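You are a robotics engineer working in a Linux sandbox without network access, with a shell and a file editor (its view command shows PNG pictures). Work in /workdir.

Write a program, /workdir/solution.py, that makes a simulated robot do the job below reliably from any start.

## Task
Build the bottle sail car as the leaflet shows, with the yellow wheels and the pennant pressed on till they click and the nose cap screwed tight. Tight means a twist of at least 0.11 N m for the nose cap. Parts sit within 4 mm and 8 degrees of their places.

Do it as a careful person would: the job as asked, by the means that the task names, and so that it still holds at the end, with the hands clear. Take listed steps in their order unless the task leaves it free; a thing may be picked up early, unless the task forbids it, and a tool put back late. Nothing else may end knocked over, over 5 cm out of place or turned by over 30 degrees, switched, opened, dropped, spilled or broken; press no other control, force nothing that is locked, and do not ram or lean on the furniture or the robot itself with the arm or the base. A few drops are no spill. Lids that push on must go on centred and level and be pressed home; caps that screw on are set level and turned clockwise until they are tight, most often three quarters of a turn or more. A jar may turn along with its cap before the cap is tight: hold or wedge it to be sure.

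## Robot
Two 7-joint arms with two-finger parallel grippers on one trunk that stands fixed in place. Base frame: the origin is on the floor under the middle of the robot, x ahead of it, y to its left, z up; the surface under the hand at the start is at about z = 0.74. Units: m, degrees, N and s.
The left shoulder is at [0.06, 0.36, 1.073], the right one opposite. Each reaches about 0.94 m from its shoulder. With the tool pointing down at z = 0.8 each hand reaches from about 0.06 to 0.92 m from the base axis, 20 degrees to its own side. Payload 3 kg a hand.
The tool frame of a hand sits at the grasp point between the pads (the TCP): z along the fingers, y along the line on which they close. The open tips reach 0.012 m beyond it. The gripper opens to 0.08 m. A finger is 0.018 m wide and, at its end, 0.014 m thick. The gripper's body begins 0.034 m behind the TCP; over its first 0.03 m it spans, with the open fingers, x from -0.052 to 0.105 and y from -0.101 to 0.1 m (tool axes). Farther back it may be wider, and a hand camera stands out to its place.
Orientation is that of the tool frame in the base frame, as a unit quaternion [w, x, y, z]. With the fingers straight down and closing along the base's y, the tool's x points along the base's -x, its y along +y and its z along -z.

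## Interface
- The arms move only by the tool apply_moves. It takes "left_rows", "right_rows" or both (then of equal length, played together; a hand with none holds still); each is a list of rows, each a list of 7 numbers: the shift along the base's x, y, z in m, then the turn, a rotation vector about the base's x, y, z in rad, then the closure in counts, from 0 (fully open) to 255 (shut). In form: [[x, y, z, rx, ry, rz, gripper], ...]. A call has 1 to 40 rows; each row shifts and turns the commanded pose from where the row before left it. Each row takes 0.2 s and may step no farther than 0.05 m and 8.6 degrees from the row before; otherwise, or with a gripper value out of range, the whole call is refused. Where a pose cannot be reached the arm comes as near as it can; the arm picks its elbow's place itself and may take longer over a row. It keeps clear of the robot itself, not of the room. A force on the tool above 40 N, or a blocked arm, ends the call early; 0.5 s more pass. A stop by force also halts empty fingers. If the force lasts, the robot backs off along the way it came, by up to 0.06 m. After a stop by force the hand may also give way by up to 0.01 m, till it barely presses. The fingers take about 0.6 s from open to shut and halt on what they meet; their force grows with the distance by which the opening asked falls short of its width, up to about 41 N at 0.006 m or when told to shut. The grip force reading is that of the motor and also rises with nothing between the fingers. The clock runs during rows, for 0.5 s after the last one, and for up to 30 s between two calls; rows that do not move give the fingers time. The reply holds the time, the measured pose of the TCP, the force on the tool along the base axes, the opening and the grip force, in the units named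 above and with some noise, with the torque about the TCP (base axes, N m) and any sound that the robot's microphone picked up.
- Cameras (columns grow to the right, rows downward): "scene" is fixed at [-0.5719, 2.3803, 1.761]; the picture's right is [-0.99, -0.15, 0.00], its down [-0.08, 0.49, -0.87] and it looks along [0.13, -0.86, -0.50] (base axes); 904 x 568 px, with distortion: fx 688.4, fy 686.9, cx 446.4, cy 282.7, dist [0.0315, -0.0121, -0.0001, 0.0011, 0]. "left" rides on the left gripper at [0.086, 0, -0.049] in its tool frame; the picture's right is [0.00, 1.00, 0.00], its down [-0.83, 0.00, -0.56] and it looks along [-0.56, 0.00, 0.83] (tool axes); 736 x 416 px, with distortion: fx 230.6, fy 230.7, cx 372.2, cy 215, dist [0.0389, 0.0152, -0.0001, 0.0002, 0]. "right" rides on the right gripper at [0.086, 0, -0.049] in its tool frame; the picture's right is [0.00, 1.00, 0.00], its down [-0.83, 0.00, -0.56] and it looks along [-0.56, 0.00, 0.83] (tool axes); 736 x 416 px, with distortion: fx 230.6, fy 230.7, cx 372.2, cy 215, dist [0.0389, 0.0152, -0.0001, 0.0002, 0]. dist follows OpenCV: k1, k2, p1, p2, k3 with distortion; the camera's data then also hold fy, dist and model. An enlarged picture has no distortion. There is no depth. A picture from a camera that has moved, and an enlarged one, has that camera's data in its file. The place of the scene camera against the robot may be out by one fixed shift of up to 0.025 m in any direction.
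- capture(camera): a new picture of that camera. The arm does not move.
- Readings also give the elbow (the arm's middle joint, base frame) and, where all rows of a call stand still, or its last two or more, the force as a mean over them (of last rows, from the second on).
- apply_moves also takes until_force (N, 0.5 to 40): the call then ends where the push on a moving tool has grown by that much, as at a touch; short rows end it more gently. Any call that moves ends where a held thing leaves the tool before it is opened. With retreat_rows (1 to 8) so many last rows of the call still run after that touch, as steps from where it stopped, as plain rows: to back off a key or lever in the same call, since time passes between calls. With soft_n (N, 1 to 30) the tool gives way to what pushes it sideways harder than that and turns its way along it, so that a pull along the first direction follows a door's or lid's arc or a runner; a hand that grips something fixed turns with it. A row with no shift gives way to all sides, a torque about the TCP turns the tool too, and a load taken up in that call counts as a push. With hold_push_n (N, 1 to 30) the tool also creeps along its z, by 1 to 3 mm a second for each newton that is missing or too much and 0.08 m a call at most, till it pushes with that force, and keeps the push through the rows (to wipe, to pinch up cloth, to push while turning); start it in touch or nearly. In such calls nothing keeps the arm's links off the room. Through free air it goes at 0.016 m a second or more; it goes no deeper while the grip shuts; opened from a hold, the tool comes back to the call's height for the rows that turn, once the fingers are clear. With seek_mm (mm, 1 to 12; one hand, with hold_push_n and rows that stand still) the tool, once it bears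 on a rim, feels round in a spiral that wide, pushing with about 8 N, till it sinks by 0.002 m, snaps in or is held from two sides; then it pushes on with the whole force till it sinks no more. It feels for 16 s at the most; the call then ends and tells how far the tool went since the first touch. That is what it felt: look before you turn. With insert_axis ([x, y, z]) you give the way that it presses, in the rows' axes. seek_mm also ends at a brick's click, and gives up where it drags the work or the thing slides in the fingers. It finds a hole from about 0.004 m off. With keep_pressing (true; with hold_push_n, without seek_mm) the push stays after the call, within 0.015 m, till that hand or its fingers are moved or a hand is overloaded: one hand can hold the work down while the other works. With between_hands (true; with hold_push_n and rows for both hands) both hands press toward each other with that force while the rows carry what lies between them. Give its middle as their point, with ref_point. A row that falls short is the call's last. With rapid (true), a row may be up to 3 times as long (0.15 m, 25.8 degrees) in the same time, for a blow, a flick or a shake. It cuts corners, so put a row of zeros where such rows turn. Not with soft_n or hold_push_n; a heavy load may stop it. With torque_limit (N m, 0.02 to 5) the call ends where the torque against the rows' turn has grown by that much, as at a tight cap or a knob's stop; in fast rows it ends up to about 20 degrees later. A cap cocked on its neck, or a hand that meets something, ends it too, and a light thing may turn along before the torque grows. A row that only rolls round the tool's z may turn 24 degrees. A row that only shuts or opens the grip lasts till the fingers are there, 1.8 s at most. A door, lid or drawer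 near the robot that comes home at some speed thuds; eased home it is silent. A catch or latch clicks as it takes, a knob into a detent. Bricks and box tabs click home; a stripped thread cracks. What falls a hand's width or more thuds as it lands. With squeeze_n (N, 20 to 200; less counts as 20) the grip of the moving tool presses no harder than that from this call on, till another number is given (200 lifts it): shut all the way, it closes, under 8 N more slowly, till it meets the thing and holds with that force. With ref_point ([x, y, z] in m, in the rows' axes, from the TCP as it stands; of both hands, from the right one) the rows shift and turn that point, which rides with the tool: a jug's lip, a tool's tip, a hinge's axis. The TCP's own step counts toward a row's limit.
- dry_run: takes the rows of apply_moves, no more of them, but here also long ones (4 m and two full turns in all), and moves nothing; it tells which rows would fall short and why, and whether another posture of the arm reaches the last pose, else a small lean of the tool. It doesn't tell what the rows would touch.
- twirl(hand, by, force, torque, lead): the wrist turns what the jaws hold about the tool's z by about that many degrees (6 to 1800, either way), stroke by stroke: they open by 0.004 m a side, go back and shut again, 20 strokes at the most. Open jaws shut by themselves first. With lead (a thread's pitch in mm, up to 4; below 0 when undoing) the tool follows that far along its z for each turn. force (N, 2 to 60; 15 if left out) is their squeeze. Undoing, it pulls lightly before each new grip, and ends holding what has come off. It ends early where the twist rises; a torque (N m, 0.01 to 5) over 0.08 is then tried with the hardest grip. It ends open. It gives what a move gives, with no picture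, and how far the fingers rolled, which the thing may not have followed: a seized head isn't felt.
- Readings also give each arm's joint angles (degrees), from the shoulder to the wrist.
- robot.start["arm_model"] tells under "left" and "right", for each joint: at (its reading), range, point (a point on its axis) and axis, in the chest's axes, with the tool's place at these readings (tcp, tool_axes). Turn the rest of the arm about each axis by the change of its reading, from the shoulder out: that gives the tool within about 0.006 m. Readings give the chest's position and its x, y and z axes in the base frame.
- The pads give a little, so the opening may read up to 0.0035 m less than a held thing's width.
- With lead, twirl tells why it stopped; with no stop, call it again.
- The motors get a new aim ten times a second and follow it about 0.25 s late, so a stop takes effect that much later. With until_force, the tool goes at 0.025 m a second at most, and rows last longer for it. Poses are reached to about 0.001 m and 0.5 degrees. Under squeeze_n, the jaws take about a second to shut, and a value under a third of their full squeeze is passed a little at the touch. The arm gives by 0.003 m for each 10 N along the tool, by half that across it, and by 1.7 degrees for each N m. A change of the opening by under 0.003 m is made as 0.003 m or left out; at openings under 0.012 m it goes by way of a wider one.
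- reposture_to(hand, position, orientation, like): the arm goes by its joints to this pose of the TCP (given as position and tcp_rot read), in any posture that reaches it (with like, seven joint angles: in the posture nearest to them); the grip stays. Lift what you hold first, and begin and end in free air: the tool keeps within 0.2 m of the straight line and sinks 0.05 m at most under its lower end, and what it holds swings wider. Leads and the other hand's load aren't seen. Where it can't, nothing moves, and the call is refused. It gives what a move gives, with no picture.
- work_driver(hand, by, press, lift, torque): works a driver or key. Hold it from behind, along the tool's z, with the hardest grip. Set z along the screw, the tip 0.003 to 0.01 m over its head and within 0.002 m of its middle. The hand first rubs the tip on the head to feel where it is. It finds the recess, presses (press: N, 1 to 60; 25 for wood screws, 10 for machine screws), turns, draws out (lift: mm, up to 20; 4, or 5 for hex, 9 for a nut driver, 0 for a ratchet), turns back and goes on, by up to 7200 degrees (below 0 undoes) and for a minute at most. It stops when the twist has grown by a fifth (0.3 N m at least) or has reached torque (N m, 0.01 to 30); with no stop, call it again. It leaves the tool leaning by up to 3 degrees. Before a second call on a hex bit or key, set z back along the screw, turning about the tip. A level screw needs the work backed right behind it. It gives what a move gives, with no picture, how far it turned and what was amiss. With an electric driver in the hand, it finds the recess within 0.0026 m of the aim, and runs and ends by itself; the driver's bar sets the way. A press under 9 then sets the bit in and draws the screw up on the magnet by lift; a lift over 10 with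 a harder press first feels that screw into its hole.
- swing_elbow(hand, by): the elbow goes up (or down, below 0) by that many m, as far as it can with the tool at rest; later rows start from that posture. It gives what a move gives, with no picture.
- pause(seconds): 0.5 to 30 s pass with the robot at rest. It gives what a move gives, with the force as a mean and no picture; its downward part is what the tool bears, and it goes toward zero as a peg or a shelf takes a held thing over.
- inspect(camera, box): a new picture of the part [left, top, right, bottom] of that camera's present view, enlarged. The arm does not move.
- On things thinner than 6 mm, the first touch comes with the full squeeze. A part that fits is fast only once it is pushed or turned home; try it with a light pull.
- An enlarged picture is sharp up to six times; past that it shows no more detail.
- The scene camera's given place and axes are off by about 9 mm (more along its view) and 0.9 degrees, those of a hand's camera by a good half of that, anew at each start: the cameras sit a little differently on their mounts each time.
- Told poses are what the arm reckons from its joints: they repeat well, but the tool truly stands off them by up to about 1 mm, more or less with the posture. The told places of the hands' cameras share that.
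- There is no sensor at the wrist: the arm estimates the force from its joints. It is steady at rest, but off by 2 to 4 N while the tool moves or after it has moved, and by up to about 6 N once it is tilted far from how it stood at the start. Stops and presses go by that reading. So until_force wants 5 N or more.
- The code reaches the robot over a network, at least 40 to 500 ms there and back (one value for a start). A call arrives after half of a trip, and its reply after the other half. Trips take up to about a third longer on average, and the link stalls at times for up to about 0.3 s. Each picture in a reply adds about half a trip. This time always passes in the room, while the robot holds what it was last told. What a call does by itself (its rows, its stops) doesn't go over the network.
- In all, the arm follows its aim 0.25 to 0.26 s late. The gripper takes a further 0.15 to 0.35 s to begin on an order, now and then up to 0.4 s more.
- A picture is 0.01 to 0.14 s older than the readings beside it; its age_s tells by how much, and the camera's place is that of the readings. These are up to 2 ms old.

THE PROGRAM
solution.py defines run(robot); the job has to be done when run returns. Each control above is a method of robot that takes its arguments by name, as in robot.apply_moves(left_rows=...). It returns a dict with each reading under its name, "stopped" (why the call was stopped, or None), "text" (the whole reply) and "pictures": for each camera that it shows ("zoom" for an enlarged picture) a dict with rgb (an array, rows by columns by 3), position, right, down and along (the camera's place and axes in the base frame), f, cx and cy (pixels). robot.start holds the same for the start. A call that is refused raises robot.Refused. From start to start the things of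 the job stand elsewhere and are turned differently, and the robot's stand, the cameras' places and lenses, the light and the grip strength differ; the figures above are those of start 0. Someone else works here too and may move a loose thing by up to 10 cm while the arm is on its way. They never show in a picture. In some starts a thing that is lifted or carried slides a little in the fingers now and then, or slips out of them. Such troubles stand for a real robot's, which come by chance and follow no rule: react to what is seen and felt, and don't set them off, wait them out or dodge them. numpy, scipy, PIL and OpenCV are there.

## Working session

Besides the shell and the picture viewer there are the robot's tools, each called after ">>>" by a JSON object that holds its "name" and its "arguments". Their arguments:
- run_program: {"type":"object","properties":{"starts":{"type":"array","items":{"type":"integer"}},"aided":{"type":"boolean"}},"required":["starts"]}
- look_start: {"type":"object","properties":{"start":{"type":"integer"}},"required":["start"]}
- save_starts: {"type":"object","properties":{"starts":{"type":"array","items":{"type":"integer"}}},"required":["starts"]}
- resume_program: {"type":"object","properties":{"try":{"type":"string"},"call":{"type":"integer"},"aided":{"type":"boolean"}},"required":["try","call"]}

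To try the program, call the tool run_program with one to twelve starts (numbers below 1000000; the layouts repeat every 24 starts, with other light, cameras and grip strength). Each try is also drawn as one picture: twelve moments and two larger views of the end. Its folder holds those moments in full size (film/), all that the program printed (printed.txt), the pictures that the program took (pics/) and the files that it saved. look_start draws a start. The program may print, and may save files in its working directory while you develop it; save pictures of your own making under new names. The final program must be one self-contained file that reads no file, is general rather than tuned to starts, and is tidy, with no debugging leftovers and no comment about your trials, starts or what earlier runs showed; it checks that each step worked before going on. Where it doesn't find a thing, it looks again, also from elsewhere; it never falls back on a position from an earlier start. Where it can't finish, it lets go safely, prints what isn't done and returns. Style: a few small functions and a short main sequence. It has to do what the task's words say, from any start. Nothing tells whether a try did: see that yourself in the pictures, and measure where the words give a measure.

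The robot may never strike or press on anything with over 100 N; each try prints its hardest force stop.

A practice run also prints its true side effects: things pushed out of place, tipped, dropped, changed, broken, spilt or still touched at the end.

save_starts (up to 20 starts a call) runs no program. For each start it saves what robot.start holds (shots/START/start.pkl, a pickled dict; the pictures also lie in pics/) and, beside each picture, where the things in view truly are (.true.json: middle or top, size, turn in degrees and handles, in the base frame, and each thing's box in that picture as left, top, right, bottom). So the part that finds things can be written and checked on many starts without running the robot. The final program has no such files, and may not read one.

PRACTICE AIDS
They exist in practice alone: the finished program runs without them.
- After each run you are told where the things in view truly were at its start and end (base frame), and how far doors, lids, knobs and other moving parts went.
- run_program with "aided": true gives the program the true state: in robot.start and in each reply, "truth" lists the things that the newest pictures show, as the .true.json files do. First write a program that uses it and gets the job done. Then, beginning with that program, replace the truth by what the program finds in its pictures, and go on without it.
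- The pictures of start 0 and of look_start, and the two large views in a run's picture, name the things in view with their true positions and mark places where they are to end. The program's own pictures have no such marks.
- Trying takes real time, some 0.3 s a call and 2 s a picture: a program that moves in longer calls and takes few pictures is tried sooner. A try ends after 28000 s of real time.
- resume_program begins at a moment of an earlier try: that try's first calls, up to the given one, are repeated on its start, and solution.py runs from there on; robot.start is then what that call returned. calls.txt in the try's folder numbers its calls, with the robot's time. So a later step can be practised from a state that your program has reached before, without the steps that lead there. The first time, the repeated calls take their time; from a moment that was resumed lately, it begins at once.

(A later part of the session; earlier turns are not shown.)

```bash
cd /workdir && cat src/c_vision.py src/d_arms.py
```

```text
# ---------------------------------------------------------------- seeing

# colour: hue, the hue's half range, least and greatest saturation
COLOURS = {"teal": (184, 20, 0.3, 2), "wood": (36, 17, 0.2, 0.62), "paper": (0, 999, -1, 0.17), "red": (0, 13, 0.4, 2),
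           "yellow": (48, 9, 0.56, 2), "pink": (329, 17, 0.33, 2), "purple": (272, 22, 0.25, 2),
           "orange": (22, 9, 0.6, 2), "blue": (216, 15, 0.32, 2), "white": (0, 999, -1, 0.17)}
TABLE_TINT = np.array([0.475, 0.5, 0.54])
SWELL = 0.25  # how much thicker or thinner than its model a thing may look


def likeness(rgb, colour):
    """How well pixels match a colour, from 0 to 1. "dark" and "bright" are judged along each row."""
    hue, saturation, value = cv2.split(cv2.cvtColor(rgb, cv2.COLOR_RGB2HSV))
    if colour in ("dark", "bright"):
        low, high = value.min(axis=1, keepdims=True), value.max(axis=1, keepdims=True)
        return (high - value if colour == "dark" else value - low) / (high - low + 0.03)
    if colour not in COLOURS:
        return np.full_like(value, 0.5)
    middle, half, least, greatest = COLOURS[colour]
    margins = [(half - np.abs((hue - middle + 180) % 360 - 180)) / 6, (saturation - least) / 0.1,
               (greatest - saturation) / 0.1, (value - 0.62) / 0.1 if colour == "paper" else (value - 0.07) / 0.04]
    return np.prod(np.clip(np.add(margins, 0.5), 0, 1), axis=0)


class View:
    """A picture without distortion, its camera, and the solids that may block the view."""

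    def __init__(self, picture, mount=np.eye(4), gains=np.ones(3), blockers=()):
        self.rgb = (picture["rgb"] * gains / 255).astype(np.float32)
        self.told = shift(*1000 * np.array(picture["position"]))
        self.told[:3, :3] = Rotation.from_matrix(
            np.c_[picture["right"], picture["down"], picture["along"]]).as_matrix()
        self.camera = self.mounted = self.told @ mount
        self.f, self.centre = picture["f"], np.array([picture["cx"], picture["cy"]])
        self.blockers = list(blockers)
        self.masks = {}

    def pixels(self, points):
        local = moved(inv(self.camera), points)
        return self.f * local[..., :2] / local[..., 2:].clip(min=5) + self.centre

    def scale(self, points):
        """Pixels to the mm at these points."""
        return self.f / moved(inv(self.camera), points)[..., 2].clip(min=5)

    def ray(self, pixel):
        return self.camera[:3, :3] @ np.r_[(np.array(pixel) - self.centre) / self.f, 1]

    def at_height(self, pixel, z):
        eye, ray = place_of(self.camera), self.ray(pixel)
        return eye + ray * (z - eye[2]) / min(ray[2], -1e-3)

    def within(self, pixels, border=0):
        return ((pixels > border) & (pixels < np.array(self.rgb.shape[1::-1]) - 1 - border)).all(axis=-1)

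    def mask(self, colour):
        if colour not in self.masks:
            self.masks[colour] = likeness(self.rgb, colour)
        return self.masks[colour]

    def sample(self, image, points):
        return cv2.remap(image, self.pixels(points).astype(np.float32), None, cv2.INTER_LINEAR)

    def paint(self, bodies, shrink, colour=None):
        """A shrunk picture that is 1 where the bodies would show, or where they would show a colour."""
        canvas = np.zeros(np.array(self.rgb.shape[:2]) // shrink, np.float32)
        shapes = [(moved(pose, solid.corners), solid.colour) for solid, pose in bodies if solid.colour != "crease"]
        for corners, own in sorted(shapes, key=lambda s: -np.linalg.norm(s[0].mean(axis=0) - place_of(self.camera))):
            hull = cv2.convexHull((16 * ((self.pixels(corners) + 0.5) / shrink - 0.5)).astype(np.int32))
            cv2.fillConvexPoly(canvas, hull, float(colour in (None, own)), shift=4)
        return canvas

    def hidden(self, points, bodies):
        """Which of the points lie behind one of the bodies, given as (solid, pose)."""
        hidden = np.zeros(len(points), bool)
        pixels = self.pixels(points)
        for solid, pose in bodies:
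            spread = self.pixels(moved(pose, solid.corners))
            near = ((pixels > spread.min(axis=0)) & (pixels < spread.max(axis=0))).all(axis=1) & ~hidden
            if near.any():
                back = inv(pose)
                hidden[near] = solid.hides(moved(back, place_of(self.camera)), moved(back, points[near]))
        return hidden


def outline(view, solid, pose):
    """Points on a solid's outline in a view (in its own frame), and the outward normals there."""
    pixels = view.pixels(moved(pose, solid.corners))
    ring = cv2.convexHull(pixels.astype(np.float32), returnPoints=False)[:, 0]
    ring = np.r_[ring, ring[0]]
    sides = np.diff(pixels[ring], axis=0)
    lengths = np.linalg.norm(sides, axis=1) + 1e-9
    ends = np.cumsum(lengths)
    along = np.linspace(0, ends[-1], int(np.clip(ends[-1] / 5, 12, 200)), endpoint=False) + 0.01
    side = np.searchsorted(ends, along).clip(max=len(ends) - 1)
    rest = ((ends[side] - along) / lengths[side])[:, None]
    points = solid.corners[ring[side]] * rest + solid.corners[ring[side + 1]] * (1 - rest)
    return points, sides[side][:, ::-1] * (1, -1) / lengths[side, None]


def find_edges(view, pixels, normals, colour, reach):
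    """The likeliest edge of that colour along each normal, within reach pixels: offset and strength."""
    stride = max(1.0, reach / 24)
    offsets = np.arange(-int(reach / stride) - 4, int(reach / stride) + 5) * stride
    grid = pixels[:, None] + offsets[:, None] * normals[:, None]
    tangents = normals[:, None, ::-1] * (1, -1)
    rows = sum(cv2.remap(view.rgb, (grid + k * tangents).astype(np.float32), None, cv2.INTER_LINEAR,
                         borderMode=cv2.BORDER_REPLICATE) for k in (-1.5, 0, 1.5)) / 3
    like, tone = likeness(rows, colour), np.sqrt(rows)
    slope = np.linalg.norm(tone[:, 5:-3] - tone[:, 3:-5], axis=2)
    inside = np.maximum(like[:, :-8], like[:, 2:-6])
    outside = np.minimum(like[:, 8:], like[:, 6:-2])
    strength = slope / (slope + 0.06) * (0.12 + inside) * (1.2 - outside) / 1.34
    if colour == "orange":  # the stars on the label have edges too
        strength *= 1 - 0.8 * np.maximum.accumulate(like[:, :7:-1], axis=1)[:, ::-1]
    peaks = (slope[:, 1:-1] >= slope[:, :-2]) & (slope[:, 1:-1] >= slope[:, 2:])
    offsets = offsets[5:-5]
    best = (strength[:, 1:-1] * peaks * np.exp(-0.7 * (offsets / reach) ** 2)).argmax(axis=1)
    index = np.arange(len(best))
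    before, peak, after = (slope[index, best + k] for k in range(3))
    fraction = np.clip(0.5 * (after - before) / (2 * peak - before - after + 1e-6), -0.5, 0.5)
    return offsets[best] + fraction * stride, strength[index, best + 1] * peaks[index, best]


class Match:
    """The visible outline of a thing in a view, paired with the edges found within reach (mm) of it."""

    def __init__(self, view, thing, reach, bodies):
        solids, pose = [solid for solid in thing.kind.shape if solid.colour], thing.pose
        if thing.kind is BOTTLE and isinstance(thing.carrier, Hand):  # seen so close, its clear ends mislead
            solids = solids[:1]
        points, normals = zip(*(outline(view, solid, pose) for solid in solids))
        colours = np.repeat([solid.colour for solid in solids], [len(p) for p in points])
        points, normals = np.vstack(points), np.vstack(normals)
        world = moved(pose, points)
        seen = view.within(view.pixels(world), 6)
        if seen.any():
            seen[seen] = ~view.hidden(world[seen], view.blockers + bodies)
        self.view, self.thing = view, thing
        self.points, self.normals, self.colours = points[seen], normals[seen], colours[seen]
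        self.scale = float(np.median(view.scale(world)))
        pixels = view.pixels(world[seen])
        self.offsets, self.strengths = np.zeros((2, len(pixels)))
        for colour in set(self.colours):
            some = self.colours == colour
            self.offsets[some], self.strengths[some] = find_edges(
                view, pixels[some], self.normals[some], colour, max(3.0, reach * self.scale))
        self.found = pixels + self.offsets[:, None] * self.normals
        self.slack = max(0.5, 0.2 * self.scale, 0.3 * reach * self.scale)
        self.weights = 120 * self.strengths / max(len(pixels), 60)

    def misses(self, swell):
        """How far the outline, swollen by so many mm, now lies from the edges, in units of the slack."""
        away = self.view.pixels(moved(self.thing.pose, self.points)) - self.found
        return ((away * self.normals).sum(axis=1) + swell * self.scale) / self.slack

    def support(self):
        """How much of the outline lies right on an edge, strong edges counting most."""
        near = np.exp(-(self.offsets / self.slack) ** 2 / 4)
        return (self.strengths ** 0.5 * near).sum() / max(len(near), 60)

    def hits(self, colour=None):
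        """For each point of the outline, or of its part in one colour: does it lie on an edge?"""
        on_edge = (np.abs(self.offsets) < max(1.2, 0.6 * self.scale)) & (self.strengths > 0.2)
        some = self.colours == colour
        return on_edge[some] if some.sum() >= 12 else on_edge


def shows(view, thing, scene, share=0.55):
    """Tells whether enough of a thing's outline, and of its part in the main colour, lies on edges in a view."""
    match = Match(view, thing, 1, [body for each in {thing, *scene} for body in each.bodies()])
    hits = match.hits(thing.kind.colour)
    return len(hits) >= 10 and hits.mean() > share and match.hits().mean() > share - 0.2


def share_of(hits):
    """The share of hits, made smaller where there are few points."""
    return hits.sum() / (len(hits) + 5)


def robust_step(misses, slopes, weights, guess):
    """The change of a guess that cuts the misses most; far ones count for little and the guess is kept small."""
    step = np.zeros_like(guess)
    for softness in np.geomspace(9, 1, 15):
        trust = slopes.T * weights / (1 + (misses + slopes @ step) ** 2 / softness)
        step = -np.linalg.solve(trust @ slopes + np.eye(len(guess)), trust @ misses + guess)
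    return step


def fit(doubts, views, scene, reaches, loose, play, wider=None):
    """Moves things to where they fit the views best. Tells the support, and for each thing its hits.

    doubts gives for each thing a frame, and by how much it may be off along and about that frame's axes.
    Edges are sought within each of the reaches in turn, and then, if the first thing fits poorly, with a wider
    doubt for it; a later search has to do clearly better to count.
    The cameras of the loose views may all be off by one same motion, of about the size of play.
    """
    starts = [(thing, thing.offset, thing.offset @ inv(thing.pose) @ about) for thing, (about, _) in doubts.items()]

    def misses(guess, sizes, matches=()):
        motions, swells = guess.reshape(-1, 7)[:, :6] * sizes, dict(zip(doubts, SWELL * guess[6::7]))
        for (thing, offset, about), motion in zip(starts, motions):
            thing.offset = about @ screw(motion) @ inv(about) @ offset
        for view in loose:
            view.camera = view.mounted @ screw(motions[-1])
        return np.concatenate([[]] + [match.misses(swells[match.thing]) for match in matches])

    def search(reach, sizes):
        guess = np.zeros(7 * len(sizes))
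        for share in (1, 1, 0.6, 0.35, 0.2, 0.1, 0):
            misses(guess, sizes)
            bodies = [body for thing in {*scene, *doubts} for body in thing.bodies()]
            matches = [Match(view, thing, max(1.0, reach * share), bodies) for view in views for thing in doubts]
            if share:
                now, weights = misses(guess, sizes, matches), np.concatenate([match.weights for match in matches])
                slopes = [misses(guess + nudge, sizes, matches) - now for nudge in 0.01 * np.eye(len(guess))]
                guess = guess + robust_step(now, np.array(slopes).T / 0.01, weights, guess)
        hits = [max((np.concatenate([match.hits(colour) for match in matches if match.thing is thing])
                     for colour in (thing.kind.colour, None)), key=share_of) for thing in doubts]
        return sum(match.support() for match in matches), hits, guess, sizes

    best, sizes = None, [size for _, size in doubts.values()] + [play] * bool(loose)
    for first, bar in ((sizes[0], 1.08), (wider, 1.12)):
        if best is None or wider is not None and share_of(best[1][0]) < 0.82:
            for reach in reaches:
                found = search(reach, np.array([first] + sizes[1:]))
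                best = found if best is None or found[0] > bar * best[0] else best
    misses(*best[2:])
    return best[:2]


# ---------------------------------------------------------------- arms

class Kinematics:
    """An arm's joints, for many postures at once."""
    EASY = np.array([15.0, 15, 5, 110, 0, 55, -45])

    def __init__(self, model, chest):
        self.zero = np.array(model["at"])
        self.low, self.high = np.array(model["range"]).T
        self.low[3] = 30
        self.points = moved(chest, 1000 * np.array(model["point"]))
        self.axes = np.array([unit(chest[:3, :3] @ axis) for axis in model["axis"]])
        self.twists = np.zeros((7, 4, 4))
        self.twists[:, :3, :3] = np.cross(np.eye(3), self.axes[:, None])
        self.twists[:, :3, 3] = np.cross(self.points, self.axes)
        tool = shift(*1000 * np.array(model["tcp"]))
        tool[:3, :3] = Rotation.from_matrix(np.array(model["tool_axes"]).T).as_matrix()
        self.tool = chest @ tool

    def forward(self, postures):
        """The tool poses, and every joint's point and axis."""
        angles = np.radians(postures - self.zero)[..., None, None]
        chain = np.eye(4) + np.sin(angles) * self.twists + (1 - np.cos(angles)) * (self.twists @ self.twists)
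        for joint in range(1, 7):
            chain[:, joint] = chain[:, joint - 1] @ chain[:, joint]
        joints = chain[..., :3, :3] @ np.stack([self.points, self.axes], axis=-1)
        return chain[:, 6] @ self.tool, joints[..., 0] + place_of(chain), joints[..., 1]

    def elbow(self, posture):
        return self.forward(posture[None])[1][0, 3]

    def improve(self, postures, goals, pull=0):
        """Postures nearer to some tool poses by the least motion, and their misses. Pull draws them to an easy one."""
        tools, points, axes = self.forward(postures)
        twist = Rotation.from_matrix(goals[:, :3, :3] @ tools[:, :3, :3].transpose(0, 2, 1)).as_rotvec()
        error = np.hstack([(place_of(goals) - place_of(tools)) / 300, twist])[..., None]
        rates = np.concatenate([np.cross(axes, place_of(tools)[:, None] - points) / 300, axes], axis=2)
        back = rates @ np.linalg.inv(rates.transpose(0, 2, 1) @ rates + 0.004 * np.eye(6))
        ease = np.radians((self.EASY - postures) * (0, 0, 0.3, 0, 0.15, 0, 0) * pull)[..., None]
        change = np.degrees(ease + back @ (error - rates.transpose(0, 2, 1) @ ease))[..., 0]
        postures = postures + change / np.maximum(1, np.abs(change).max(axis=1, keepdims=True) / 25)
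        postures[:, :6] = postures[:, :6].clip(self.low[:6], self.high[:6])
        return postures, np.linalg.norm(error[..., 0], axis=1)

    def track(self, posture, tools):
        """The postures that the robot goes through when it follows some tool poses."""
        for tool in tools:
            for _ in range(2):
                posture = self.improve(posture[None], tool[None])[0][0]
            yield posture

    def solve(self, goals, spare=7):
        """Easy postures for tool poses, and the strain of each: infinite where a joint has too little to spare."""
        goals = np.reshape(goals, (-1, 4, 4))
        postures = np.tile(self.EASY, (len(goals), 1))
        own = self.forward(postures[:1])[0][0, :3, :3].T @ goals[:, :3, :3]
        sense = np.sign(self.axes[6] @ self.tool[:3, 2])
        postures[:, 6] += sense * np.degrees(np.arctan2(own[:, 1, 0] - own[:, 0, 1], own[:, 0, 0] + own[:, 1, 1]))
        for iteration in range(18):
            postures, misses = self.improve(postures, goals, iteration < 12)
        postures[:, 6] = (postures[:, 6] - self.EASY[6] + 180) % 360 + self.EASY[6] - 180
        room = np.minimum(postures - self.low, self.high - postures)
        strain = (np.clip(1 - room / 40, 0, 1) ** 2).sum(axis=1) + 0.3 * (postures[:, 4] / 90) ** 2
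        strain += np.clip(1 - np.abs(postures[:, 5]) / 20, 0, 1)  # a straight wrist turns unpredictably
        reached = (misses < 0.005) & (room > spare).all(axis=1)
        return postures, np.where(reached, strain, np.inf)


LENS = shift(86, 0, -49) @ turn(y=-34.2) @ turn(z=90)
UNTRUED, TRUED = np.array([[6, 6, 12, 0.7, 0.7, 0.7], [2, 2, 2, 0.25, 0.25, 0.25]])  # how far a camera may be off
SAG = 14  # how far an elbow may sink before it is raised again; left alone it strays out sideways
HAND_BODY = [box((-22, 22), (-104, 104), (-107, -33)), box((-56, -20), (-21, 21), (-82, -40)),
             box((20, 110), (-16, 16), (-84, -43)), rod(52, -260, -107, sides=8)]


@functools.lru_cache(None)
def fingers(width):
    """The fingers' solids at an opening, in the tool frame."""
    tip, shank = ((0, 12), (13, 12), (0, -8), (15, -8)), ((1, -8), (15, -8), (10, -34), (27, -34))
    return [Solid([(x, side * (width / 2 + y), z) for x in (-9, 9) for y, z in profile])
            for profile in (tip, shank) for side in (-1, 1)]


class Hand:
    """One arm with its gripper and its camera."""

    def __init__(self, cell, side):
        self.cell, self.side, self.outward = cell, side, 1 if side == "left" else -1
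        chest = shift(*1000 * np.array(cell.reply["chest position"]))
        self.arm = Kinematics(cell.robot.start["arm_model"][side], chest)
        self.closure, self.gripping, self.way_back, self.shunned = 0, False, None, []
        self.gains, self.mount, self.play = np.ones(3), np.eye(4), UNTRUED
        self.read()

    def read(self):
        reply, side = self.cell.reply, self.side
        self.pose = shift(*1000 * np.array(reply[side + "_position"]))
        self.pose[:3, :3] = Rotation.from_quat(np.roll(reply[side + "_tcp_rot"], -1)).as_matrix()
        self.posture = np.array(reply[side + "_joint angles"])
        self.width = 1000 * reply[side + "_width"]
        self.force, self.torque = np.array(reply[side + "_ft_force"]), np.array(reply[side + "_torque"])

    @property
    def other(self):
        return next(hand for hand in self.cell.hands if hand is not self)

    @property
    def load(self):
        return [thing for thing in self.cell.things if thing.rides(self)]

    @property
    def held(self):
        return next((thing for thing in self.cell.things if thing.carrier is self), None)

    @property
    def eye(self):
        return place_of(self.pose @ LENS)

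    def sees(self, point):
        x, y, z = moved(inv(self.pose @ LENS), point)
        return abs(x) < 1.45 * z and abs(y) < 0.82 * z

    def rows(self, poses):
        poses = [self.pose] + list(poses)
        return [[*map(float, step_between(a, b) * np.repeat([1e-3, np.pi / 180], 3)), self.closure]
                for a, b in zip(poses, poses[1:])]

    def can_follow(self, poses):
        """Asks the robot whether the arm would get through some poses."""
        rows = self.rows(poses[::-int(np.ceil(len(poses) / 40))][::-1])
        return "fall short" not in self.cell.ask("dry_run", **{self.side + "_rows": rows})["text"]

    def follow(self, poses, **options):
        """Moves through poses, one to a row. Returns why it was stopped, if it was."""
        rows = self.rows(poses)
        for first in range(0, len(rows), 40):
            self.cell.call("apply_moves", **{self.side + "_rows": rows[first:first + 40]}, **options)
            if self.cell.reply["stopped"]:
                return self.cell.reply["stopped"]
        return None

    def go(self, goal, length=20.0, angle=5.0, **options):
        return self.follow(line(self.pose, goal, length, angle), **options)

    def sag(self, posture, tool):
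        """How much lower the elbow is in a posture than in the easy one for that tool pose."""
        return self.arm.elbow(self.arm.solve(tool)[0][0])[2] - self.arm.elbow(posture)[2]

    def raise_elbow(self):
        if (sag := self.sag(self.posture, self.pose)) > SAG / 2:
            self.cell.call("swing_elbow", hand=self.side, by=float(sag) / 1000)

    def set_jaws(self, width, **options):
        self.closure, self.gripping = int(np.clip(round(255 * (1 - width / 80)), 0, 255)), False
        self.follow([self.pose], **options)

    def pinch(self, kind, width):
        """Shuts the jaws, gently on parts that would squash. Tells whether they met something of about that width."""
        self.set_jaws(11.6 * (kind is SAIL), squeeze_n=20 if kind is BOTTLE else 200)
        self.gripping = True
        return 0.55 * width < self.width + 1 < width + 4

    def view(self, points=None, margin=12):
        """A picture of all that the camera sees, or an enlarged one of some points with a margin round them."""
        size = np.array([736, 416])
        window = np.r_[0, 0, size]
        if points is not None:
            local = moved(inv(self.pose @ LENS @ self.mount), np.atleast_2d(points))
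            local = np.vstack([local + margin * step for step in (X, -X, Y, -Y)])
            flat = local[:, :2] / local[:, 2:].clip(min=10)
            pixels = (230 * flat * (1 + 0.04 * (flat ** 2).sum(axis=1, keepdims=True)) + size / 2).clip(0, size)
            half = size / 2 * max(1 / 6, *np.ptp(pixels, axis=0) / size)
            middle = ((pixels.min(axis=0) + pixels.max(axis=0)) / 2).clip(half, size - half)
            window = np.r_[middle - half, middle + half]
        picture = self.cell.ask("inspect", camera=self.side, box=[int(round(n)) for n in window])["pictures"]["zoom"]
        blockers = [(solid, hand.pose) for hand in self.cell.hands for solid in fingers(round(hand.width))]
        return View(picture, self.mount, self.gains, blockers + [(solid, self.other.pose) for solid in HAND_BODY])


class Cell:
    """The robot and the things that it knows of."""

    def __init__(self, robot):
        self.robot, self.reply = robot, robot.start
        self.parts = [Thing(kind, np.eye(4)) for kind in KIT]
        self.things, self.lost, self.built = [], list(self.parts), {"chassis": self.parts[KIT.index(CHASSIS)]}
        self.table, self.table_half, self.clicks, self.shunned, self.ready = np.eye(4), 2000.0, 0, [], False
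        self.hands = self.left, self.right = Hand(self, "left"), Hand(self, "right")

    def ask(self, control, **arguments):
        try:
            return getattr(self.robot, control)(**arguments)
        except self.robot.Refused as refusal:
            raise Trouble(f"the robot refused {control}: {refusal}") from refusal

    def call(self, control, **arguments):
        """Makes a move and takes in the readings, the sounds and any slip."""
        self.reply = self.ask(control, **arguments)
        self.clicks += any(sound in (self.reply.get("heard") or "") for sound in ("snap", "click"))
        for hand in self.hands:
            hand.read()
        stop = self.reply["stopped"] or ""
        for hand in self.hands:
            if hand.held and "left the tool" in stop and f"{hand.side} hand" in stop:
                self.lose(hand.held)
                raise Trouble(f"something slipped out of the {hand.side} hand")

    @property
    def car(self):
        return self.built["chassis"]

    @property
    def free_hands(self):
        return [hand for hand in self.hands if not hand.held]

    @property
    def next_seat(self):
        return next((seat for name, seat in SEATS.items() if name not in self.built), None)

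    def seat_pose(self, seat):
        return self.built[seat.base].pose @ seat.pose

    def group(self, thing):
        """A thing and all that rides on it."""
        return [thing] + [other for other in self.parts if other.rides(thing)]

    def lose(self, thing):
        thing.ride(None)
        self.things = [other for other in self.things if other not in self.group(thing)]
        self.lost.append(thing)

    def note(self, thing):
        self.lost.remove(thing)
        self.things += self.group(thing)

    def all(self, kind):
        return [thing for thing in self.things if thing.kind is kind]

    def floor(self, points, margin=2):
        """The height of the table or the parts board under points; the boards count a margin wider."""
        heights = np.full(np.shape(points)[:-1], TABLE)
        for board in self.all(BOARD):
            heights[(np.abs(moved(inv(board.pose), points)[..., :2]) - margin < (125, 120)).all(axis=-1)] = TABLE + 9
        return heights

    def inset(self, points):
        """How far points lie within the table's near edge, and within its ends."""
        local = moved(inv(self.table), points)
        return local[..., 0], self.table_half - np.abs(local[..., 1])
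```

```bash
cd /workdir && cat src/e_planning.py
```

```text
# ---------------------------------------------------------------- planning

MIDDLE = np.array([600.0, 0.0])  # where both hands reach best
MEETING = (620, 0, 900)  # where one hand takes a thing from the other
OPENING, NARROW = 18, 9  # how much wider than a thing the jaws are when they come to it
LOOKOUTS = [(440, 380, 1080, -20), (440, 380, 1080, 0), (480, 170, 1090, 0), (620, 440, 1090, -50), (760, 400, 1120, -90)]
ELBOW_ROOM = np.repeat([100, 76, 54, 30], [4, 2, 3, 3])  # round each of these balls the robot lets no other arm in
WALL_ROOM = (80, 95, 110, 125, 72, 72)  # round the balls of the forearm, at the table's ends
STROKE = 40  # how far the cap can be turned at a time above the deck


def arm_balls(arm, posture, tool):
    """The middles of balls along an arm: six for forearm and wrist, and then the hand's."""
    _, (points,), (axes,) = arm.forward(posture[None])
    elbow, wrist = points[3], points[5]
    return np.vstack([wrist + np.outer((0.25, 0.5, 0.75, 1), elbow - wrist), wrist + np.outer((50, -50), axes[5]),
                      moved(tool, [(0, 0, -130), (0, 0, -180), (0, 0, -230), (0, -70, -70), (0, 0, -70), (0, 70, -70)])])


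class Room:
    """Tells how far a hand, at some opening and with some load, would be from everything else.

    beside is the stance of the other arm, or None if that arm will be out of the way.
    """

    def __init__(self, hand, width, beside, load=(), ignore=(), extra=()):
        ignore = [*hand.load, *ignore, *(() if beside else hand.other.load)]
        things = [thing for thing in hand.cell.things if thing not in ignore] + list(extra)
        self.hand, self.balls = hand, np.full((len(ELBOW_ROOM), 3), 1e4)
        points = np.vstack([np.zeros(3)] + [thing.skin for thing in things])
        if beside:
            self.balls = arm_balls(hand.other.arm, beside.posture, beside.pose)
            points = np.vstack([points, moved(beside.pose, hand_skin(round(beside.width)))])
        solids = fingers(round(width)) + HAND_BODY
        solids += [Solid(thing.kind.envelope.corners, pose=inv(hand.pose) @ thing.pose) for thing in load]
        self.corners = np.vstack([solid.corners for solid in solids])
        self.planes = np.vstack([solid.planes for solid in solids])
        self.firsts = np.cumsum([0] + [len(solid.planes) for solid in solids[:-1]])
        self.low, self.high = self.corners.min(axis=0)[:, None] - 30, self.corners.max(axis=0)[:, None] + 30
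        self.tree, self.points = cKDTree(points, balanced_tree=False), np.r_[points.T, np.ones((1, len(points)))]

    def at(self, tool, posture):
        corners, balls = moved(tool, self.corners), arm_balls(self.hand.arm, posture, tool)
        cell, arm = self.hand.cell, balls[:6]
        gap = min((corners[:, 2] - cell.floor(corners)).min(), arm[:, 2].min() - TABLE - 62,
                  cell.inset(corners)[1].min() - 10, (cell.inset(arm)[1] - WALL_ROOM).min(),
                  self.tree.query(arm, distance_upper_bound=120)[0].min() - 62,
                  (np.linalg.norm(balls[:, None] - self.balls, axis=2) - ELBOW_ROOM[:, None] - ELBOW_ROOM).min())
        if gap > 0:
            points = inv(tool)[:3] @ self.points
            points = points[:, ((points > self.low) & (points < self.high)).all(axis=0)]
            heights = np.split(self.planes[:, :3] @ points + self.planes[:, 3:], self.firsts[1:])
            gap = min(gap, *(solid.max(axis=0).min(initial=30) for solid in heights))
        return gap


@functools.lru_cache(None)
def hand_skin(width):
    return np.vstack([solid.skin(7) for solid in fingers(width) + HAND_BODY])


def joint_path(hand, start, posture, goal, goal_posture):
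    """Tool poses, a row apart, that take the joints evenly from one posture to another."""
    tools = hand.arm.forward(np.linspace(posture, goal_posture, 80))[0]
    slips = np.linspace(step_between(tools[0], start), step_between(tools[-1], goal), 80)
    path = [start]
    for tool in map(stepped, tools, slips):
        if max(gap_between(path[-1], tool) / (32, 6.3)) > 1:
            path += line(path[-1], tool, 48, 8.4)
    return path[1:] + line(path[-1], goal)


def finer(path, length, angle=8.4):
    """The poses after the first one of a path, with more between them where the steps are longer than given."""
    return [pose for a, b in zip(path, path[1:]) for pose in line(a, b, length, angle)]


def sunk(room, posture, path, depths, berth):
    """A path with its poses lower by up to some depths, as far as that leaves a berth round the hand."""
    arm, depths = room.hand.arm, np.array(depths, float)
    for i, posture in enumerate(arm.track(posture, path)):
        column = [shift(z=-depth) @ path[i] for depth in np.arange(10, depths[i] + 1, 10)]
        free = itertools.takewhile(lambda each: room.at(*each) > berth + 2, zip(column, arm.track(posture, column)))
        depths[i] = 10 * len(list(free))
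    rows = np.arange(len(path))
    depths = (depths + 20 * (np.abs(rows[:, None] - rows) - 1).clip(0)).min(axis=1)
    return [shift(z=-depth) @ pose for depth, pose in zip(depths, path)]


def route(hand, goal):
    """A clear way to a pose: back along the fingers and up as far as need be, across by the joints, and down.

    A load is carried low. The way comes in two legs if the elbow has to be raised before the way down.
    """
    arm, room, ends = hand.arm, Room(hand, hand.width, hand.other, hand.load), np.array([hand.pose, goal])
    gaps = np.minimum([room.at(hand.pose, hand.posture), room.at(goal, arm.solve(goal)[0][0])], 10) - 1

    def ending(posture, path, berth):
        checks = np.array(finer(path, 20))
        aways = np.linalg.norm(checks[:, None, :2, 3] - ends[:, :2, 3], axis=2)
        margins = (gaps + 0.15 * (aways - 20).clip(0)).min(axis=1).clip(max=berth)
        for tool, posture, margin in zip(checks, arm.track(posture, checks), margins):
            if room.at(tool, posture) < margin:
                return None
        return posture

    def legs(backs, over, berth):
        across, down = finer([ends[0], backs[0], over[0]], 30) + over, over[-1:] + finer([over[-1], backs[1], goal], 30)
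        if (posture := ending(hand.posture, across, berth)) is not None:
            sags = hand.sag(posture, down[0]) > SAG
            posture = arm.solve(down[0])[0][0] if sags else posture
            if ending(posture, down, berth) is not None and hand.can_follow(across + down):
                return [across, down] if sags else [across + down]
        return None

    for berth, height, back in itertools.product((22, 6), (0, 30, 80, 150, 230, 320), (0, 50)):
        backs = ends @ shift(z=-back)
        lifts = (backs[:, 2, 3].min() + height - backs[:, 2, 3]).clip(0)
        tops = [shift(z=lift) @ pose for lift, pose in zip(lifts, backs)]
        (easy,), (strain,) = arm.solve(tops[1], spare=3)
        if np.isinf(strain) or gaps[1] < -3:
            continue
        posture = list(arm.track(hand.posture, finer([ends[0], backs[0], tops[0]], 30)))[-1]
        over = tops[:1] + joint_path(hand, tops[0], posture, tops[1], easy)
        if high := legs(backs, over, berth):
            depths, berth = [lifts[0], *[height] * (len(over) - 2), lifts[1]], min(berth, 14)
            return hand.load and height > 30 and legs(backs, sunk(room, posture, over, depths, berth), berth) or high
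    return None


def travel(hand, goal, legs=None):
    """Takes a hand to a pose, slowly if it has a load.

    If there is no way, the other hand makes room, unless it is holding something, or the hand feels its way up.
    """
    legs, other = legs or route(hand, goal), hand.other
    if not legs and not other.gripping and (away := route(other, lookout_pose(other))):
        travel(other, lookout_pose(other), away)
        legs = route(hand, goal)
    if not legs and Room(hand, hand.width, other, hand.load).at(hand.pose, hand.posture) < 0:
        hand.go(shift(z=50) @ hand.pose, 5, until_force=7)
        legs = route(hand, goal)
    stop = None if legs else "there is no clear way"
    for number, leg in enumerate(legs or ()):
        if number and not stop:
            hand.raise_elbow()
        stop = stop or hand.follow((finer([hand.pose] + leg, 18) if hand.load else leg) + leg[-1:] * 2)
    if stop or max(gap_between(hand.pose, goal) / (4, 2)) > 1:
        hand.shunned.append(goal)
        raise Trouble(f"the {hand.side} hand did not arrive: {stop}")


def lookout_pose(hand, lookout=LOOKOUTS[0]):
    x, y, z, towards = lookout
    return pointing((x, y * hand.outward, z), towards * hand.outward, 10, camera_over=False)


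def park(hand, lookout=LOOKOUTS[0]):
    """Takes a hand out of the way, to where its camera overlooks the table."""
    if max(gap_between(hand.pose, lookout_pose(hand, lookout))) > 4:
        travel(hand, lookout_pose(hand, lookout))


def vantages(hand, point, distance, avoid=(), elevations=(30, 45, 65), targets=()):
    """Poses from which the camera sees a point, the best first: unblocked and unlike the eyes to avoid."""
    tools = []
    for azimuth, elevation, off_axis in itertools.product(range(0, 360, 20), elevations, (10, 30, 50)):
        frame = shift(*point) @ turn(z=azimuth) @ turn(y=elevation - 90 + off_axis) @ DOWN
        tools.append(frame @ turn(y=-off_axis) @ shift(z=-distance) @ turn(y=off_axis) @ shift(*-place_of(LENS)))
    postures, costs = hand.arm.solve(tools)
    eyes = place_of(np.array(tools) @ LENS)
    costs += np.abs(postures - hand.posture).max(axis=1) / 400
    for eye in avoid:
        costs += 2 * ((eyes - point) @ unit(eye - point) / distance) ** 2
    bodies = [body for thing in hand.cell.things if thing not in targets for body in thing.bodies()]
    bodies += [(solid, hand.other.pose) for solid in fingers(round(hand.other.width)) + HAND_BODY]
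    marks = point + 8 * np.vstack([np.eye(3), -np.eye(3)[:2]])
    room = Room(hand, hand.width, hand.other, hand.load)
    usable = [i for i in np.argsort(costs)[:60] if costs[i] < np.inf and room.at(tools[i], postures[i]) > 20]
    for i in usable:
        costs[i] += 5 * np.any([solid.hides(moved(inv(pose), eyes[i]), moved(inv(pose), marks))
                                for solid, pose in bodies], axis=0).mean()
    return [tools[i] for i in sorted(usable, key=costs.__getitem__)]


def take_vantage(hand, point, distance, **wishes):
    """Brings the camera to a place from where it sees a point. Tells whether there was one."""
    for tool in vantages(hand, point, distance, **wishes)[:4]:
        if legs := route(hand, tool):
            travel(hand, tool, legs)
            return True
    return False


Grip = collections.namedtuple("Grip", "tool width cost")
Stance = collections.namedtuple("Stance", "pose posture width")
Plan = collections.namedtuple("Plan", "cost hand width opening start end goal", defaults=(None,) * 6)


@functools.lru_cache(None)
def grips(kind):
    """The ways to hold a part with nothing but the pads touching it: the tool's pose in the part's frame."""
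    offsets = np.array([(0, 0), (0, 4), (0, 8), (3, 2), (-3, 2), (6, 7), (-6, 7), (0, 11.5 if kind is FIN else 10)])
    shifts, ways = np.c_[offsets[:, 0], 0 * offsets[:, 0], -offsets[:, 1]], []
    costs = 0.04 * np.abs(offsets).sum(axis=1) + (offsets[:, 1] > 8)
    for (middle, closing, width, cost), tilt, flip in itertools.product(
            kind.pinches, range(0, 360, 10), (0,) if kind.spins else (0, 180)):
        tool = shift(*middle) @ swung(np.eye(4), Y, closing) @ turn(y=tilt) @ turn(z=flip)
        clear, skin = np.ones(len(shifts), bool), moved(inv(tool), kind.skin)
        for solid in fingers(width + 4) + HAND_BODY:
            near = skin[solid.distance(skin) < 14]
            clear[clear] = (solid.distance(near - shifts[clear, None]) > 1.4).all(axis=1)
        ways += [Grip(tool @ shift(*shifts[i]), width, cost + costs[i]) for i in np.flatnonzero(clear)]
    return ways


def grips_on(thing):
    """The ways to hold a thing. If it is in a hand, the last one is the way it is held."""
    if not isinstance(thing.carrier, Hand):
        return grips(thing.kind)
    tool = inv(thing.offset)
    spin = turn(z=90 - heading(tool[:, 1])) if thing.kind.spins else np.eye(4)
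    return grips(thing.kind) + [Grip(spin @ tool, round(thing.carrier.width + 1), 0)]


def alike_poses(kind, pose):
    """The poses in which a part would look and sit the same."""
    if not kind.spins:
        return np.array([pose])
    level = heading(pose[2, :2]) if abs(pose[2, 2]) < 0.99 else 0
    return np.array([pose @ turn(z=level + spin) for spin in range(0, 360, 15)])


def apart(poses, pose):
    """The distances and the angles between many poses and one."""
    cosines = ((poses[..., :3, :3] * pose[:3, :3]).sum(axis=(-2, -1)) - 1) / 2
    return np.linalg.norm(place_of(poses) - place_of(pose), axis=-1), np.degrees(np.arccos(cosines.clip(-1, 1)))


def shyness(poses, shunned):
    """An extra cost for poses that are near ones where something went wrong."""
    return sum(1.5 * (distances < 60) * (angles < 14) for distances, angles in (apart(poses, pose) for pose in shunned))


class Reach:
    """What it costs to have a hand on a thing at some pose, for each of the thing's grips.

    There the jaws are wider than the thing by opening, and the tool is near the pose like, if that is given.
    The empty hand comes and goes along its fingers, the thing along way, and there has to be room for some more
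    motions. The car may by then be in car_pose, and the other arm in the stance beside.
    """

    def __init__(self, hand, thing, pose, opening=OPENING, like=None, way=45 * Z, motions=(), car_pose=None,
                 beside=None, cost=0.0):
        self.hand, self.pose, self.opening, self.grips = hand, pose, opening, grips_on(thing)
        self.motions = [shift(*share * way) for share in (0.25, 0.55, 1) if way.any()] + list(motions)
        self.tools = alike_poses(thing.kind, pose)[None] @ np.array([grip.tool for grip in self.grips])[:, None]
        tilts = np.degrees(np.arccos(-self.tools[..., 2, 2].clip(-1, 1)))
        corners = np.vstack([solid.corners for solid in fingers(min(grip.width for grip in self.grips)) + HAND_BODY])
        usable = (tilts < 95) & ((self.tools[..., 2, :3] @ corners.T).min(axis=2) + self.tools[..., 2, 3] > TABLE)
        costs = cost + 0.3 * (tilts / 45) ** 2 + 2 * self.tools[..., 2, 1] ** 2 + shyness(self.tools, hand.shunned)
        costs += (hand.outward * (250 * self.tools[..., 1, 2] - self.tools[..., 1, 3]) / 170).clip(0)  # wrist across
        if like is not None:
            distances, angles = apart(self.tools, like)
            usable, costs = usable & (distances < 14) & (angles < 17), costs + (angles / 12) ** 2
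        elif beside is None and hand.other.held not in (None, thing):
            beside = hand.other
        self.costs, self.unsolved = np.where(usable, costs, np.inf), usable
        self.postures, self.spare = np.zeros((*tilts.shape, 7)), [7] * 6 + [13 if like is None else 7]
        car = [] if car_pose is None else list(hand.cell.built.values())
        extra = [Thing(each.kind, car_pose @ inv(car[0].pose) @ each.pose) for each in car]
        self.rooms = functools.lru_cache(None)(lambda width: [
            Room(hand, min(80, width + opening), beside, ignore=[thing] + car, extra=extra + left)
            for left in ([Thing(thing.kind, pose)], [])])
        self.best = functools.lru_cache(None)(self.best)

    def least(self, wanted=False):
        """A lower bound on the cost of each grip. For the wanted grips it includes the arm's strain."""
        fresh = self.unsolved & np.reshape(wanted, (-1, 1))
        if fresh.any():
            self.postures[fresh], strains = self.hand.arm.solve(self.tools[fresh], self.spare)
            self.costs[fresh] += strains
            self.unsolved &= ~fresh
        return self.costs.min(axis=1)

    def best(self, index):
        """The cost of a grip with the room round it taken into account, and the tool's pose for it."""
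        best, (full, empty) = (np.inf, None), self.rooms(self.grips[index].width)
        for spin in np.argsort(self.costs[index]):
            cost, tool, posture = self.costs[index, spin], self.tools[index, spin], self.postures[index, spin]
            if cost >= best[0]:
                break
            gap = full.at(tool, posture)
            cost += 0.25 * max(0, 4 - gap)
            checks = [(full, tool @ shift(z=-back)) for back in (11, 25, 45)] + [(empty, m @ tool) for m in self.motions]
            if gap > 0.8 and cost < best[0] and all(room.at(pose, posture) > 0.8 for room, pose in checks):
                best = cost, tool
        return best


class Holding:
    """The reach of a hand that has the thing already."""

    def __init__(self, hand):
        self.hand, self.opening, self.grips = hand, 0, grips_on(hand.held)

    def least(self, wanted=False):
        return np.r_[np.full(len(self.grips) - 1, np.inf), 0]

    def best(self, index):
        return 0, self.hand.pose


def plan_grip(starts, ends):
    """The cheapest grip that serves both at one of the starts and at one of the ends."""
    best = Plan(np.inf)
    for start, end in itertools.product(starts, ends):
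        if start.hand is not end.hand:
            continue
        own = np.array([grip.cost for grip in start.grips])
        hopeful = own + start.least() + end.least() < best.cost
        hopeful &= own + start.least(hopeful) + end.least() < best.cost
        bounds = own + start.least() + end.least(hopeful)
        for index in np.argsort(bounds):
            if bounds[index] >= best.cost:
                break
            if start.best(index)[0] < np.inf:
                (first, pick), (second, place) = start.best(index), end.best(index)
                if own[index] + first + second < best.cost:
                    best = Plan(own[index] + first + second, start.hand, start.grips[index].width, start.opening,
                                pick, place, end.pose)
    return best


def feasible(reaches):
    return any(plan_grip([reach], [reach]).hand for reach in reaches)


def group_points(cell, thing):
    """Points on a thing and on all that rides on it, in its own frame."""
    return moved(inv(thing.pose), np.vstack([np.r_[each.corners, each.skin] for each in cell.group(thing)]))


def settled(cell, thing, pose):
    """The pose that a thing takes, with all that rides on it, when it is set on the table like this."""
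    points = group_points(cell, thing)
    if len(points) > len(thing.kind.corners) + len(thing.kind.skin):
        planes = ConvexHull(points).equations
        depths = -(planes[:, :3] @ thing.kind.middle + planes[:, 3]) / (planes[:, :3] @ -pose[2, :3]).clip(min=1e-6)
        pose = swung(pose, planes[depths.argmin(), :3], -Z)
    return shift(z=cell.floor(moved(pose, thing.kind.middle)) - moved(pose, points)[:, 2].min()) @ pose


def footing(cell, feet, others):
    """How much room there is round footprints (the last axis but one) before other points or the table's rim."""
    feet = np.concatenate([feet[..., :2], 0 * feet[..., :1]], axis=-1)
    gaps = cKDTree(others * (1, 1, 0)).query(feet, distance_upper_bound=150)[0]
    edge, ends = cell.inset(feet)
    return np.min([gaps, edge, ends - 70], axis=0).min(axis=-1)


def free_spots(cell, thing, up, yaw, near=MIDDLE, keep_out=np.zeros((0, 3))):
    """Some places, well apart, where a thing can rest turned so with room round it: a cost and the pose."""
    pose = turn(z=yaw) @ swung(np.eye(4), up, Z) @ shift(*-thing.kind.middle)
    points = moved(pose, group_points(cell, thing))
    foot, height = np.unique((points[:, :2] / 12).round(), axis=0) * 12, np.ptp(points[:, 2])
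    others = np.vstack([other.skin for other in cell.things if other is not thing and not other.rides(thing)]
                       + [keep_out[keep_out[:, 2] < TABLE + height + 40]])
    places = np.array(list(itertools.product(range(440, 840, 15), range(-600, 700, 15))), float)
    places = places[np.linalg.norm(places - near, axis=1) < 450]
    gaps, wanted = footing(cell, places[:, None] + foot, others), 60 + height / 2
    costs = np.linalg.norm(places - near, axis=1) / 250 + 1.8 * (1 - gaps / wanted).clip(0)
    costs[gaps < 14] = np.inf
    for _ in range(5):
        if costs.min() < np.inf:
            place = places[costs.argmin()]
            yield costs.min(), settled(cell, thing, shift(*place) @ pose)
            costs[np.linalg.norm(places - place, axis=1) < 70] = np.inf


def stops_for(cell, thing, ups, **wishes):
    """Free spots for a thing, in each way that it can rest and be turned, the best first."""
    stops = [stop for up in ups for yaw in ((0,) if thing.kind.spins and abs(up[2]) == 1 else range(0, 360, 30))
             for stop in free_spots(cell, thing, up, yaw, **wishes)]
    return sorted(stops, key=lambda stop: stop[0])


def plan_regrip(cell, thing, starts, ends):
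    """Where to set a thing down on the way, so that it can be taken anew with a grip that suits one of the ends."""
    best = Plan(np.inf)
    for cost, pose in stops_for(cell, thing, thing.kind.stops)[:90]:
        if cost + 1.5 >= best.cost:
            break
        there = [Reach(hand, thing, pose) for hand in {reach.hand for reach in starts + ends}]
        plan = plan_grip(starts, there)
        if cost + plan.cost < best.cost:
            cost += plan.cost + plan_grip(there, ends).cost
            best = plan._replace(cost=cost) if cost < best.cost else best
    return best


def plan_meeting(cell, thing, starts, ends):
    """How to hold a thing up, so that the other hand can take it with a grip that suits one of the ends."""
    best = Plan(np.inf)
    givers = [start for start in starts if any(end.hand is start.hand.other for end in ends)]
    for up, yaw in itertools.product([X, -X, Z, -Z] + [Y, -Y] * (not thing.kind.spins), range(0, 360, 45)):
        pose = shift(*MEETING) @ turn(z=yaw) @ swung(np.eye(4), up, Z) @ shift(*-thing.kind.middle)
        for giver in {start.hand for start in givers}:
            plan = plan_grip(givers, [Reach(giver, thing, pose, 12)])
            if plan.cost + 1 < best.cost:
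                stance = Stance(plan.end, giver.arm.solve(plan.end)[0][0], plan.width + 6)
                cost = plan.cost + plan_grip([Reach(giver.other, thing, pose, way=0 * Z, beside=stance)], ends).cost
                best = plan._replace(cost=cost) if cost < best.cost else best
    return best


def plan_rest(cell, thing, starts, near=MIDDLE):
    """Any place near another where a thing can be set down."""
    for up in thing.kind.stops + thing.kind.falls:
        for _, pose in stops_for(cell, thing, [up], near=near)[:40]:
            plan = plan_grip(starts, [Reach(hand, thing, pose, 12) for hand in {start.hand for start in starts}])
            if plan.hand:
                return plan
    return Plan(np.inf)


def plan_nudge(cell, thing):
    """A level stroke of the shut fingers that pushes a thing to where it has more room."""
    points, middle = thing.skin, moved(thing.pose, thing.kind.spot)
    others = np.vstack([other.skin for other in cell.things if other is not thing and not other.rides(thing)])
    strokes = []
    for towards in range(0, 360, 30):
        way, across = turn(z=towards)[:3, :2].T
        gaps = footing(cell, points + np.multiply.outer((15, 30, 50), way)[:, None], others)
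        cost = np.linalg.norm((middle + 50 * way)[:2] - MIDDLE) / 100 - gaps.clip(max=40).sum() / 30
        path = points[np.abs((points - middle) @ across) < 10]
        behind = middle + (((path - middle) @ way).min() - 18) * way
        for hand, spin, tilt, z in itertools.product(
                cell.hands, range(0, 360, 90), (0, 25), np.arange(TABLE + 14, path[:, 2].max() + 10.5, 3)):
            start = pointing((*behind[:2], z), towards + spin, tilt)
            strokes.append((cost + (z - TABLE) / 20 + tilt / 50, hand, start, shift(*55 * way) @ start))
    rooms = {hand: [Room(hand, 0, None, ignore=left) for left in ([], [thing])] for hand in cell.hands}
    for cost, hand, start, end in sorted(strokes, key=lambda each: each[0] + shyness(each[2], each[1].shunned)):
        full, empty = rooms[hand]
        if all(empty.at(pose, hand.posture) > 1 for pose in [start] + line(start, end, 10)):
            tools = [start, shift(z=20) @ start, shift(z=45) @ start, end]
            postures, strains = hand.arm.solve(tools)
            if strains.max() < np.inf and all(full.at(*each) > 1 for each in zip(tools[:3], postures)):
                return Plan(cost, hand, start=start, end=end)
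    return Plan(np.inf)


def swings(seat, pose):
    """The motions to both ends of a stroke, if a part is screwed into a seat at that pose."""
    return [pose @ turn(z=side * STROKE / 2) @ inv(pose) for side in (1, -1) if seat.kind is CAP]


def work_tools(cell, seats):
    """The hands' poses at the car while some seats are filled, in the chassis' frame."""
    tools = []
    for seat in seats:
        hand = getattr(cell, seat.side)
        pose = seat.pose if seat.base == "chassis" else SEATS[seat.base].pose @ seat.pose
        motions = [np.eye(4), shift(*(seat.stroke + 20) * pose[:3, 2])] + swings(seat, pose)
        tools += [(hand, motion @ seat.tool) for motion in motions] + [(hand.other, seat.hold)]
    return tools


def stand_of(car):
    """The pose that the car would have, where it is, on all four wheels."""
    return shift(*place_of(car.pose)[:2], TABLE + 21) @ turn(z=heading(car.pose[:3, 0]))


def plan_work_place(cell, seats, yaw):
    """Where the car is to stand while some seats are filled, the room taken up there, and the loose parts in it."""
    tools, car = work_tools(cell, seats), cell.group(cell.car)
    loose = [thing for thing in cell.things if thing.kind in KIT[3:] and thing not in car and not holder_of(cell, thing)]
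    body = box((-100, 100), (-44, 44), (-21, 36)).skin(12)
    area = np.vstack([body + (0, side, 0) for side in (-35, 35)] + [moved(tool, hand_skin(50)) for _, tool in tools])
    present = stand_of(cell.car)
    poses = np.array([shift(x, y, TABLE + 21) @ turn(z=yaw + extra) for x in range(520, 800, 20)
                      for y in range(-160, 200, 20) for extra in range(-30, 31, 15)] + [present])
    gaps = footing(cell, np.array([moved(pose, body[body[:, 2] < -20]) for pose in poses]),
                   np.vstack([thing.skin for thing in cell.things if thing not in loose + car]))
    usable = (gaps > 10) & (cell.floor(place_of(poses)) == TABLE)
    poses, tree = poses[usable], cKDTree(area)
    solved = [hand.arm.solve(poses @ tool) for hand, tool in tools]
    in_way = [[thing for thing in loose if tree.query(moved(inv(pose), thing.corners[::3]), distance_upper_bound=40)[0]
               .min() < 5 + thing.kind.radius / 3] for pose in poses]
    costs = (1 - gaps[usable] / 30).clip(0) + 2 * np.mean([strains for _, strains in solved], axis=0)
    costs += 0.4 * np.array([len(things) for things in in_way]) + 0.8 * (poses != present).any(axis=(1, 2))
    costs += shyness(poses, cell.shunned)
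    rooms = {hand: Room(hand, 60, None, ignore=loose + car) for hand in cell.hands}
    best = np.inf, None
    for i in np.argsort(costs):
        if costs[i] >= best[0]:
            break
        gap = min(rooms[hand].at(poses[i] @ tool, postures[i]) for (hand, tool), (postures, _) in zip(tools, solved))
        if gap > 2:
            best = min(best, (costs[i] + max(0, 1 - gap / 6), i))
    if best[1] is None:
        raise Trouble("there is no place to work on the car")
    return poses[best[1]], moved(poses[best[1]], area), in_way[best[1]]
```

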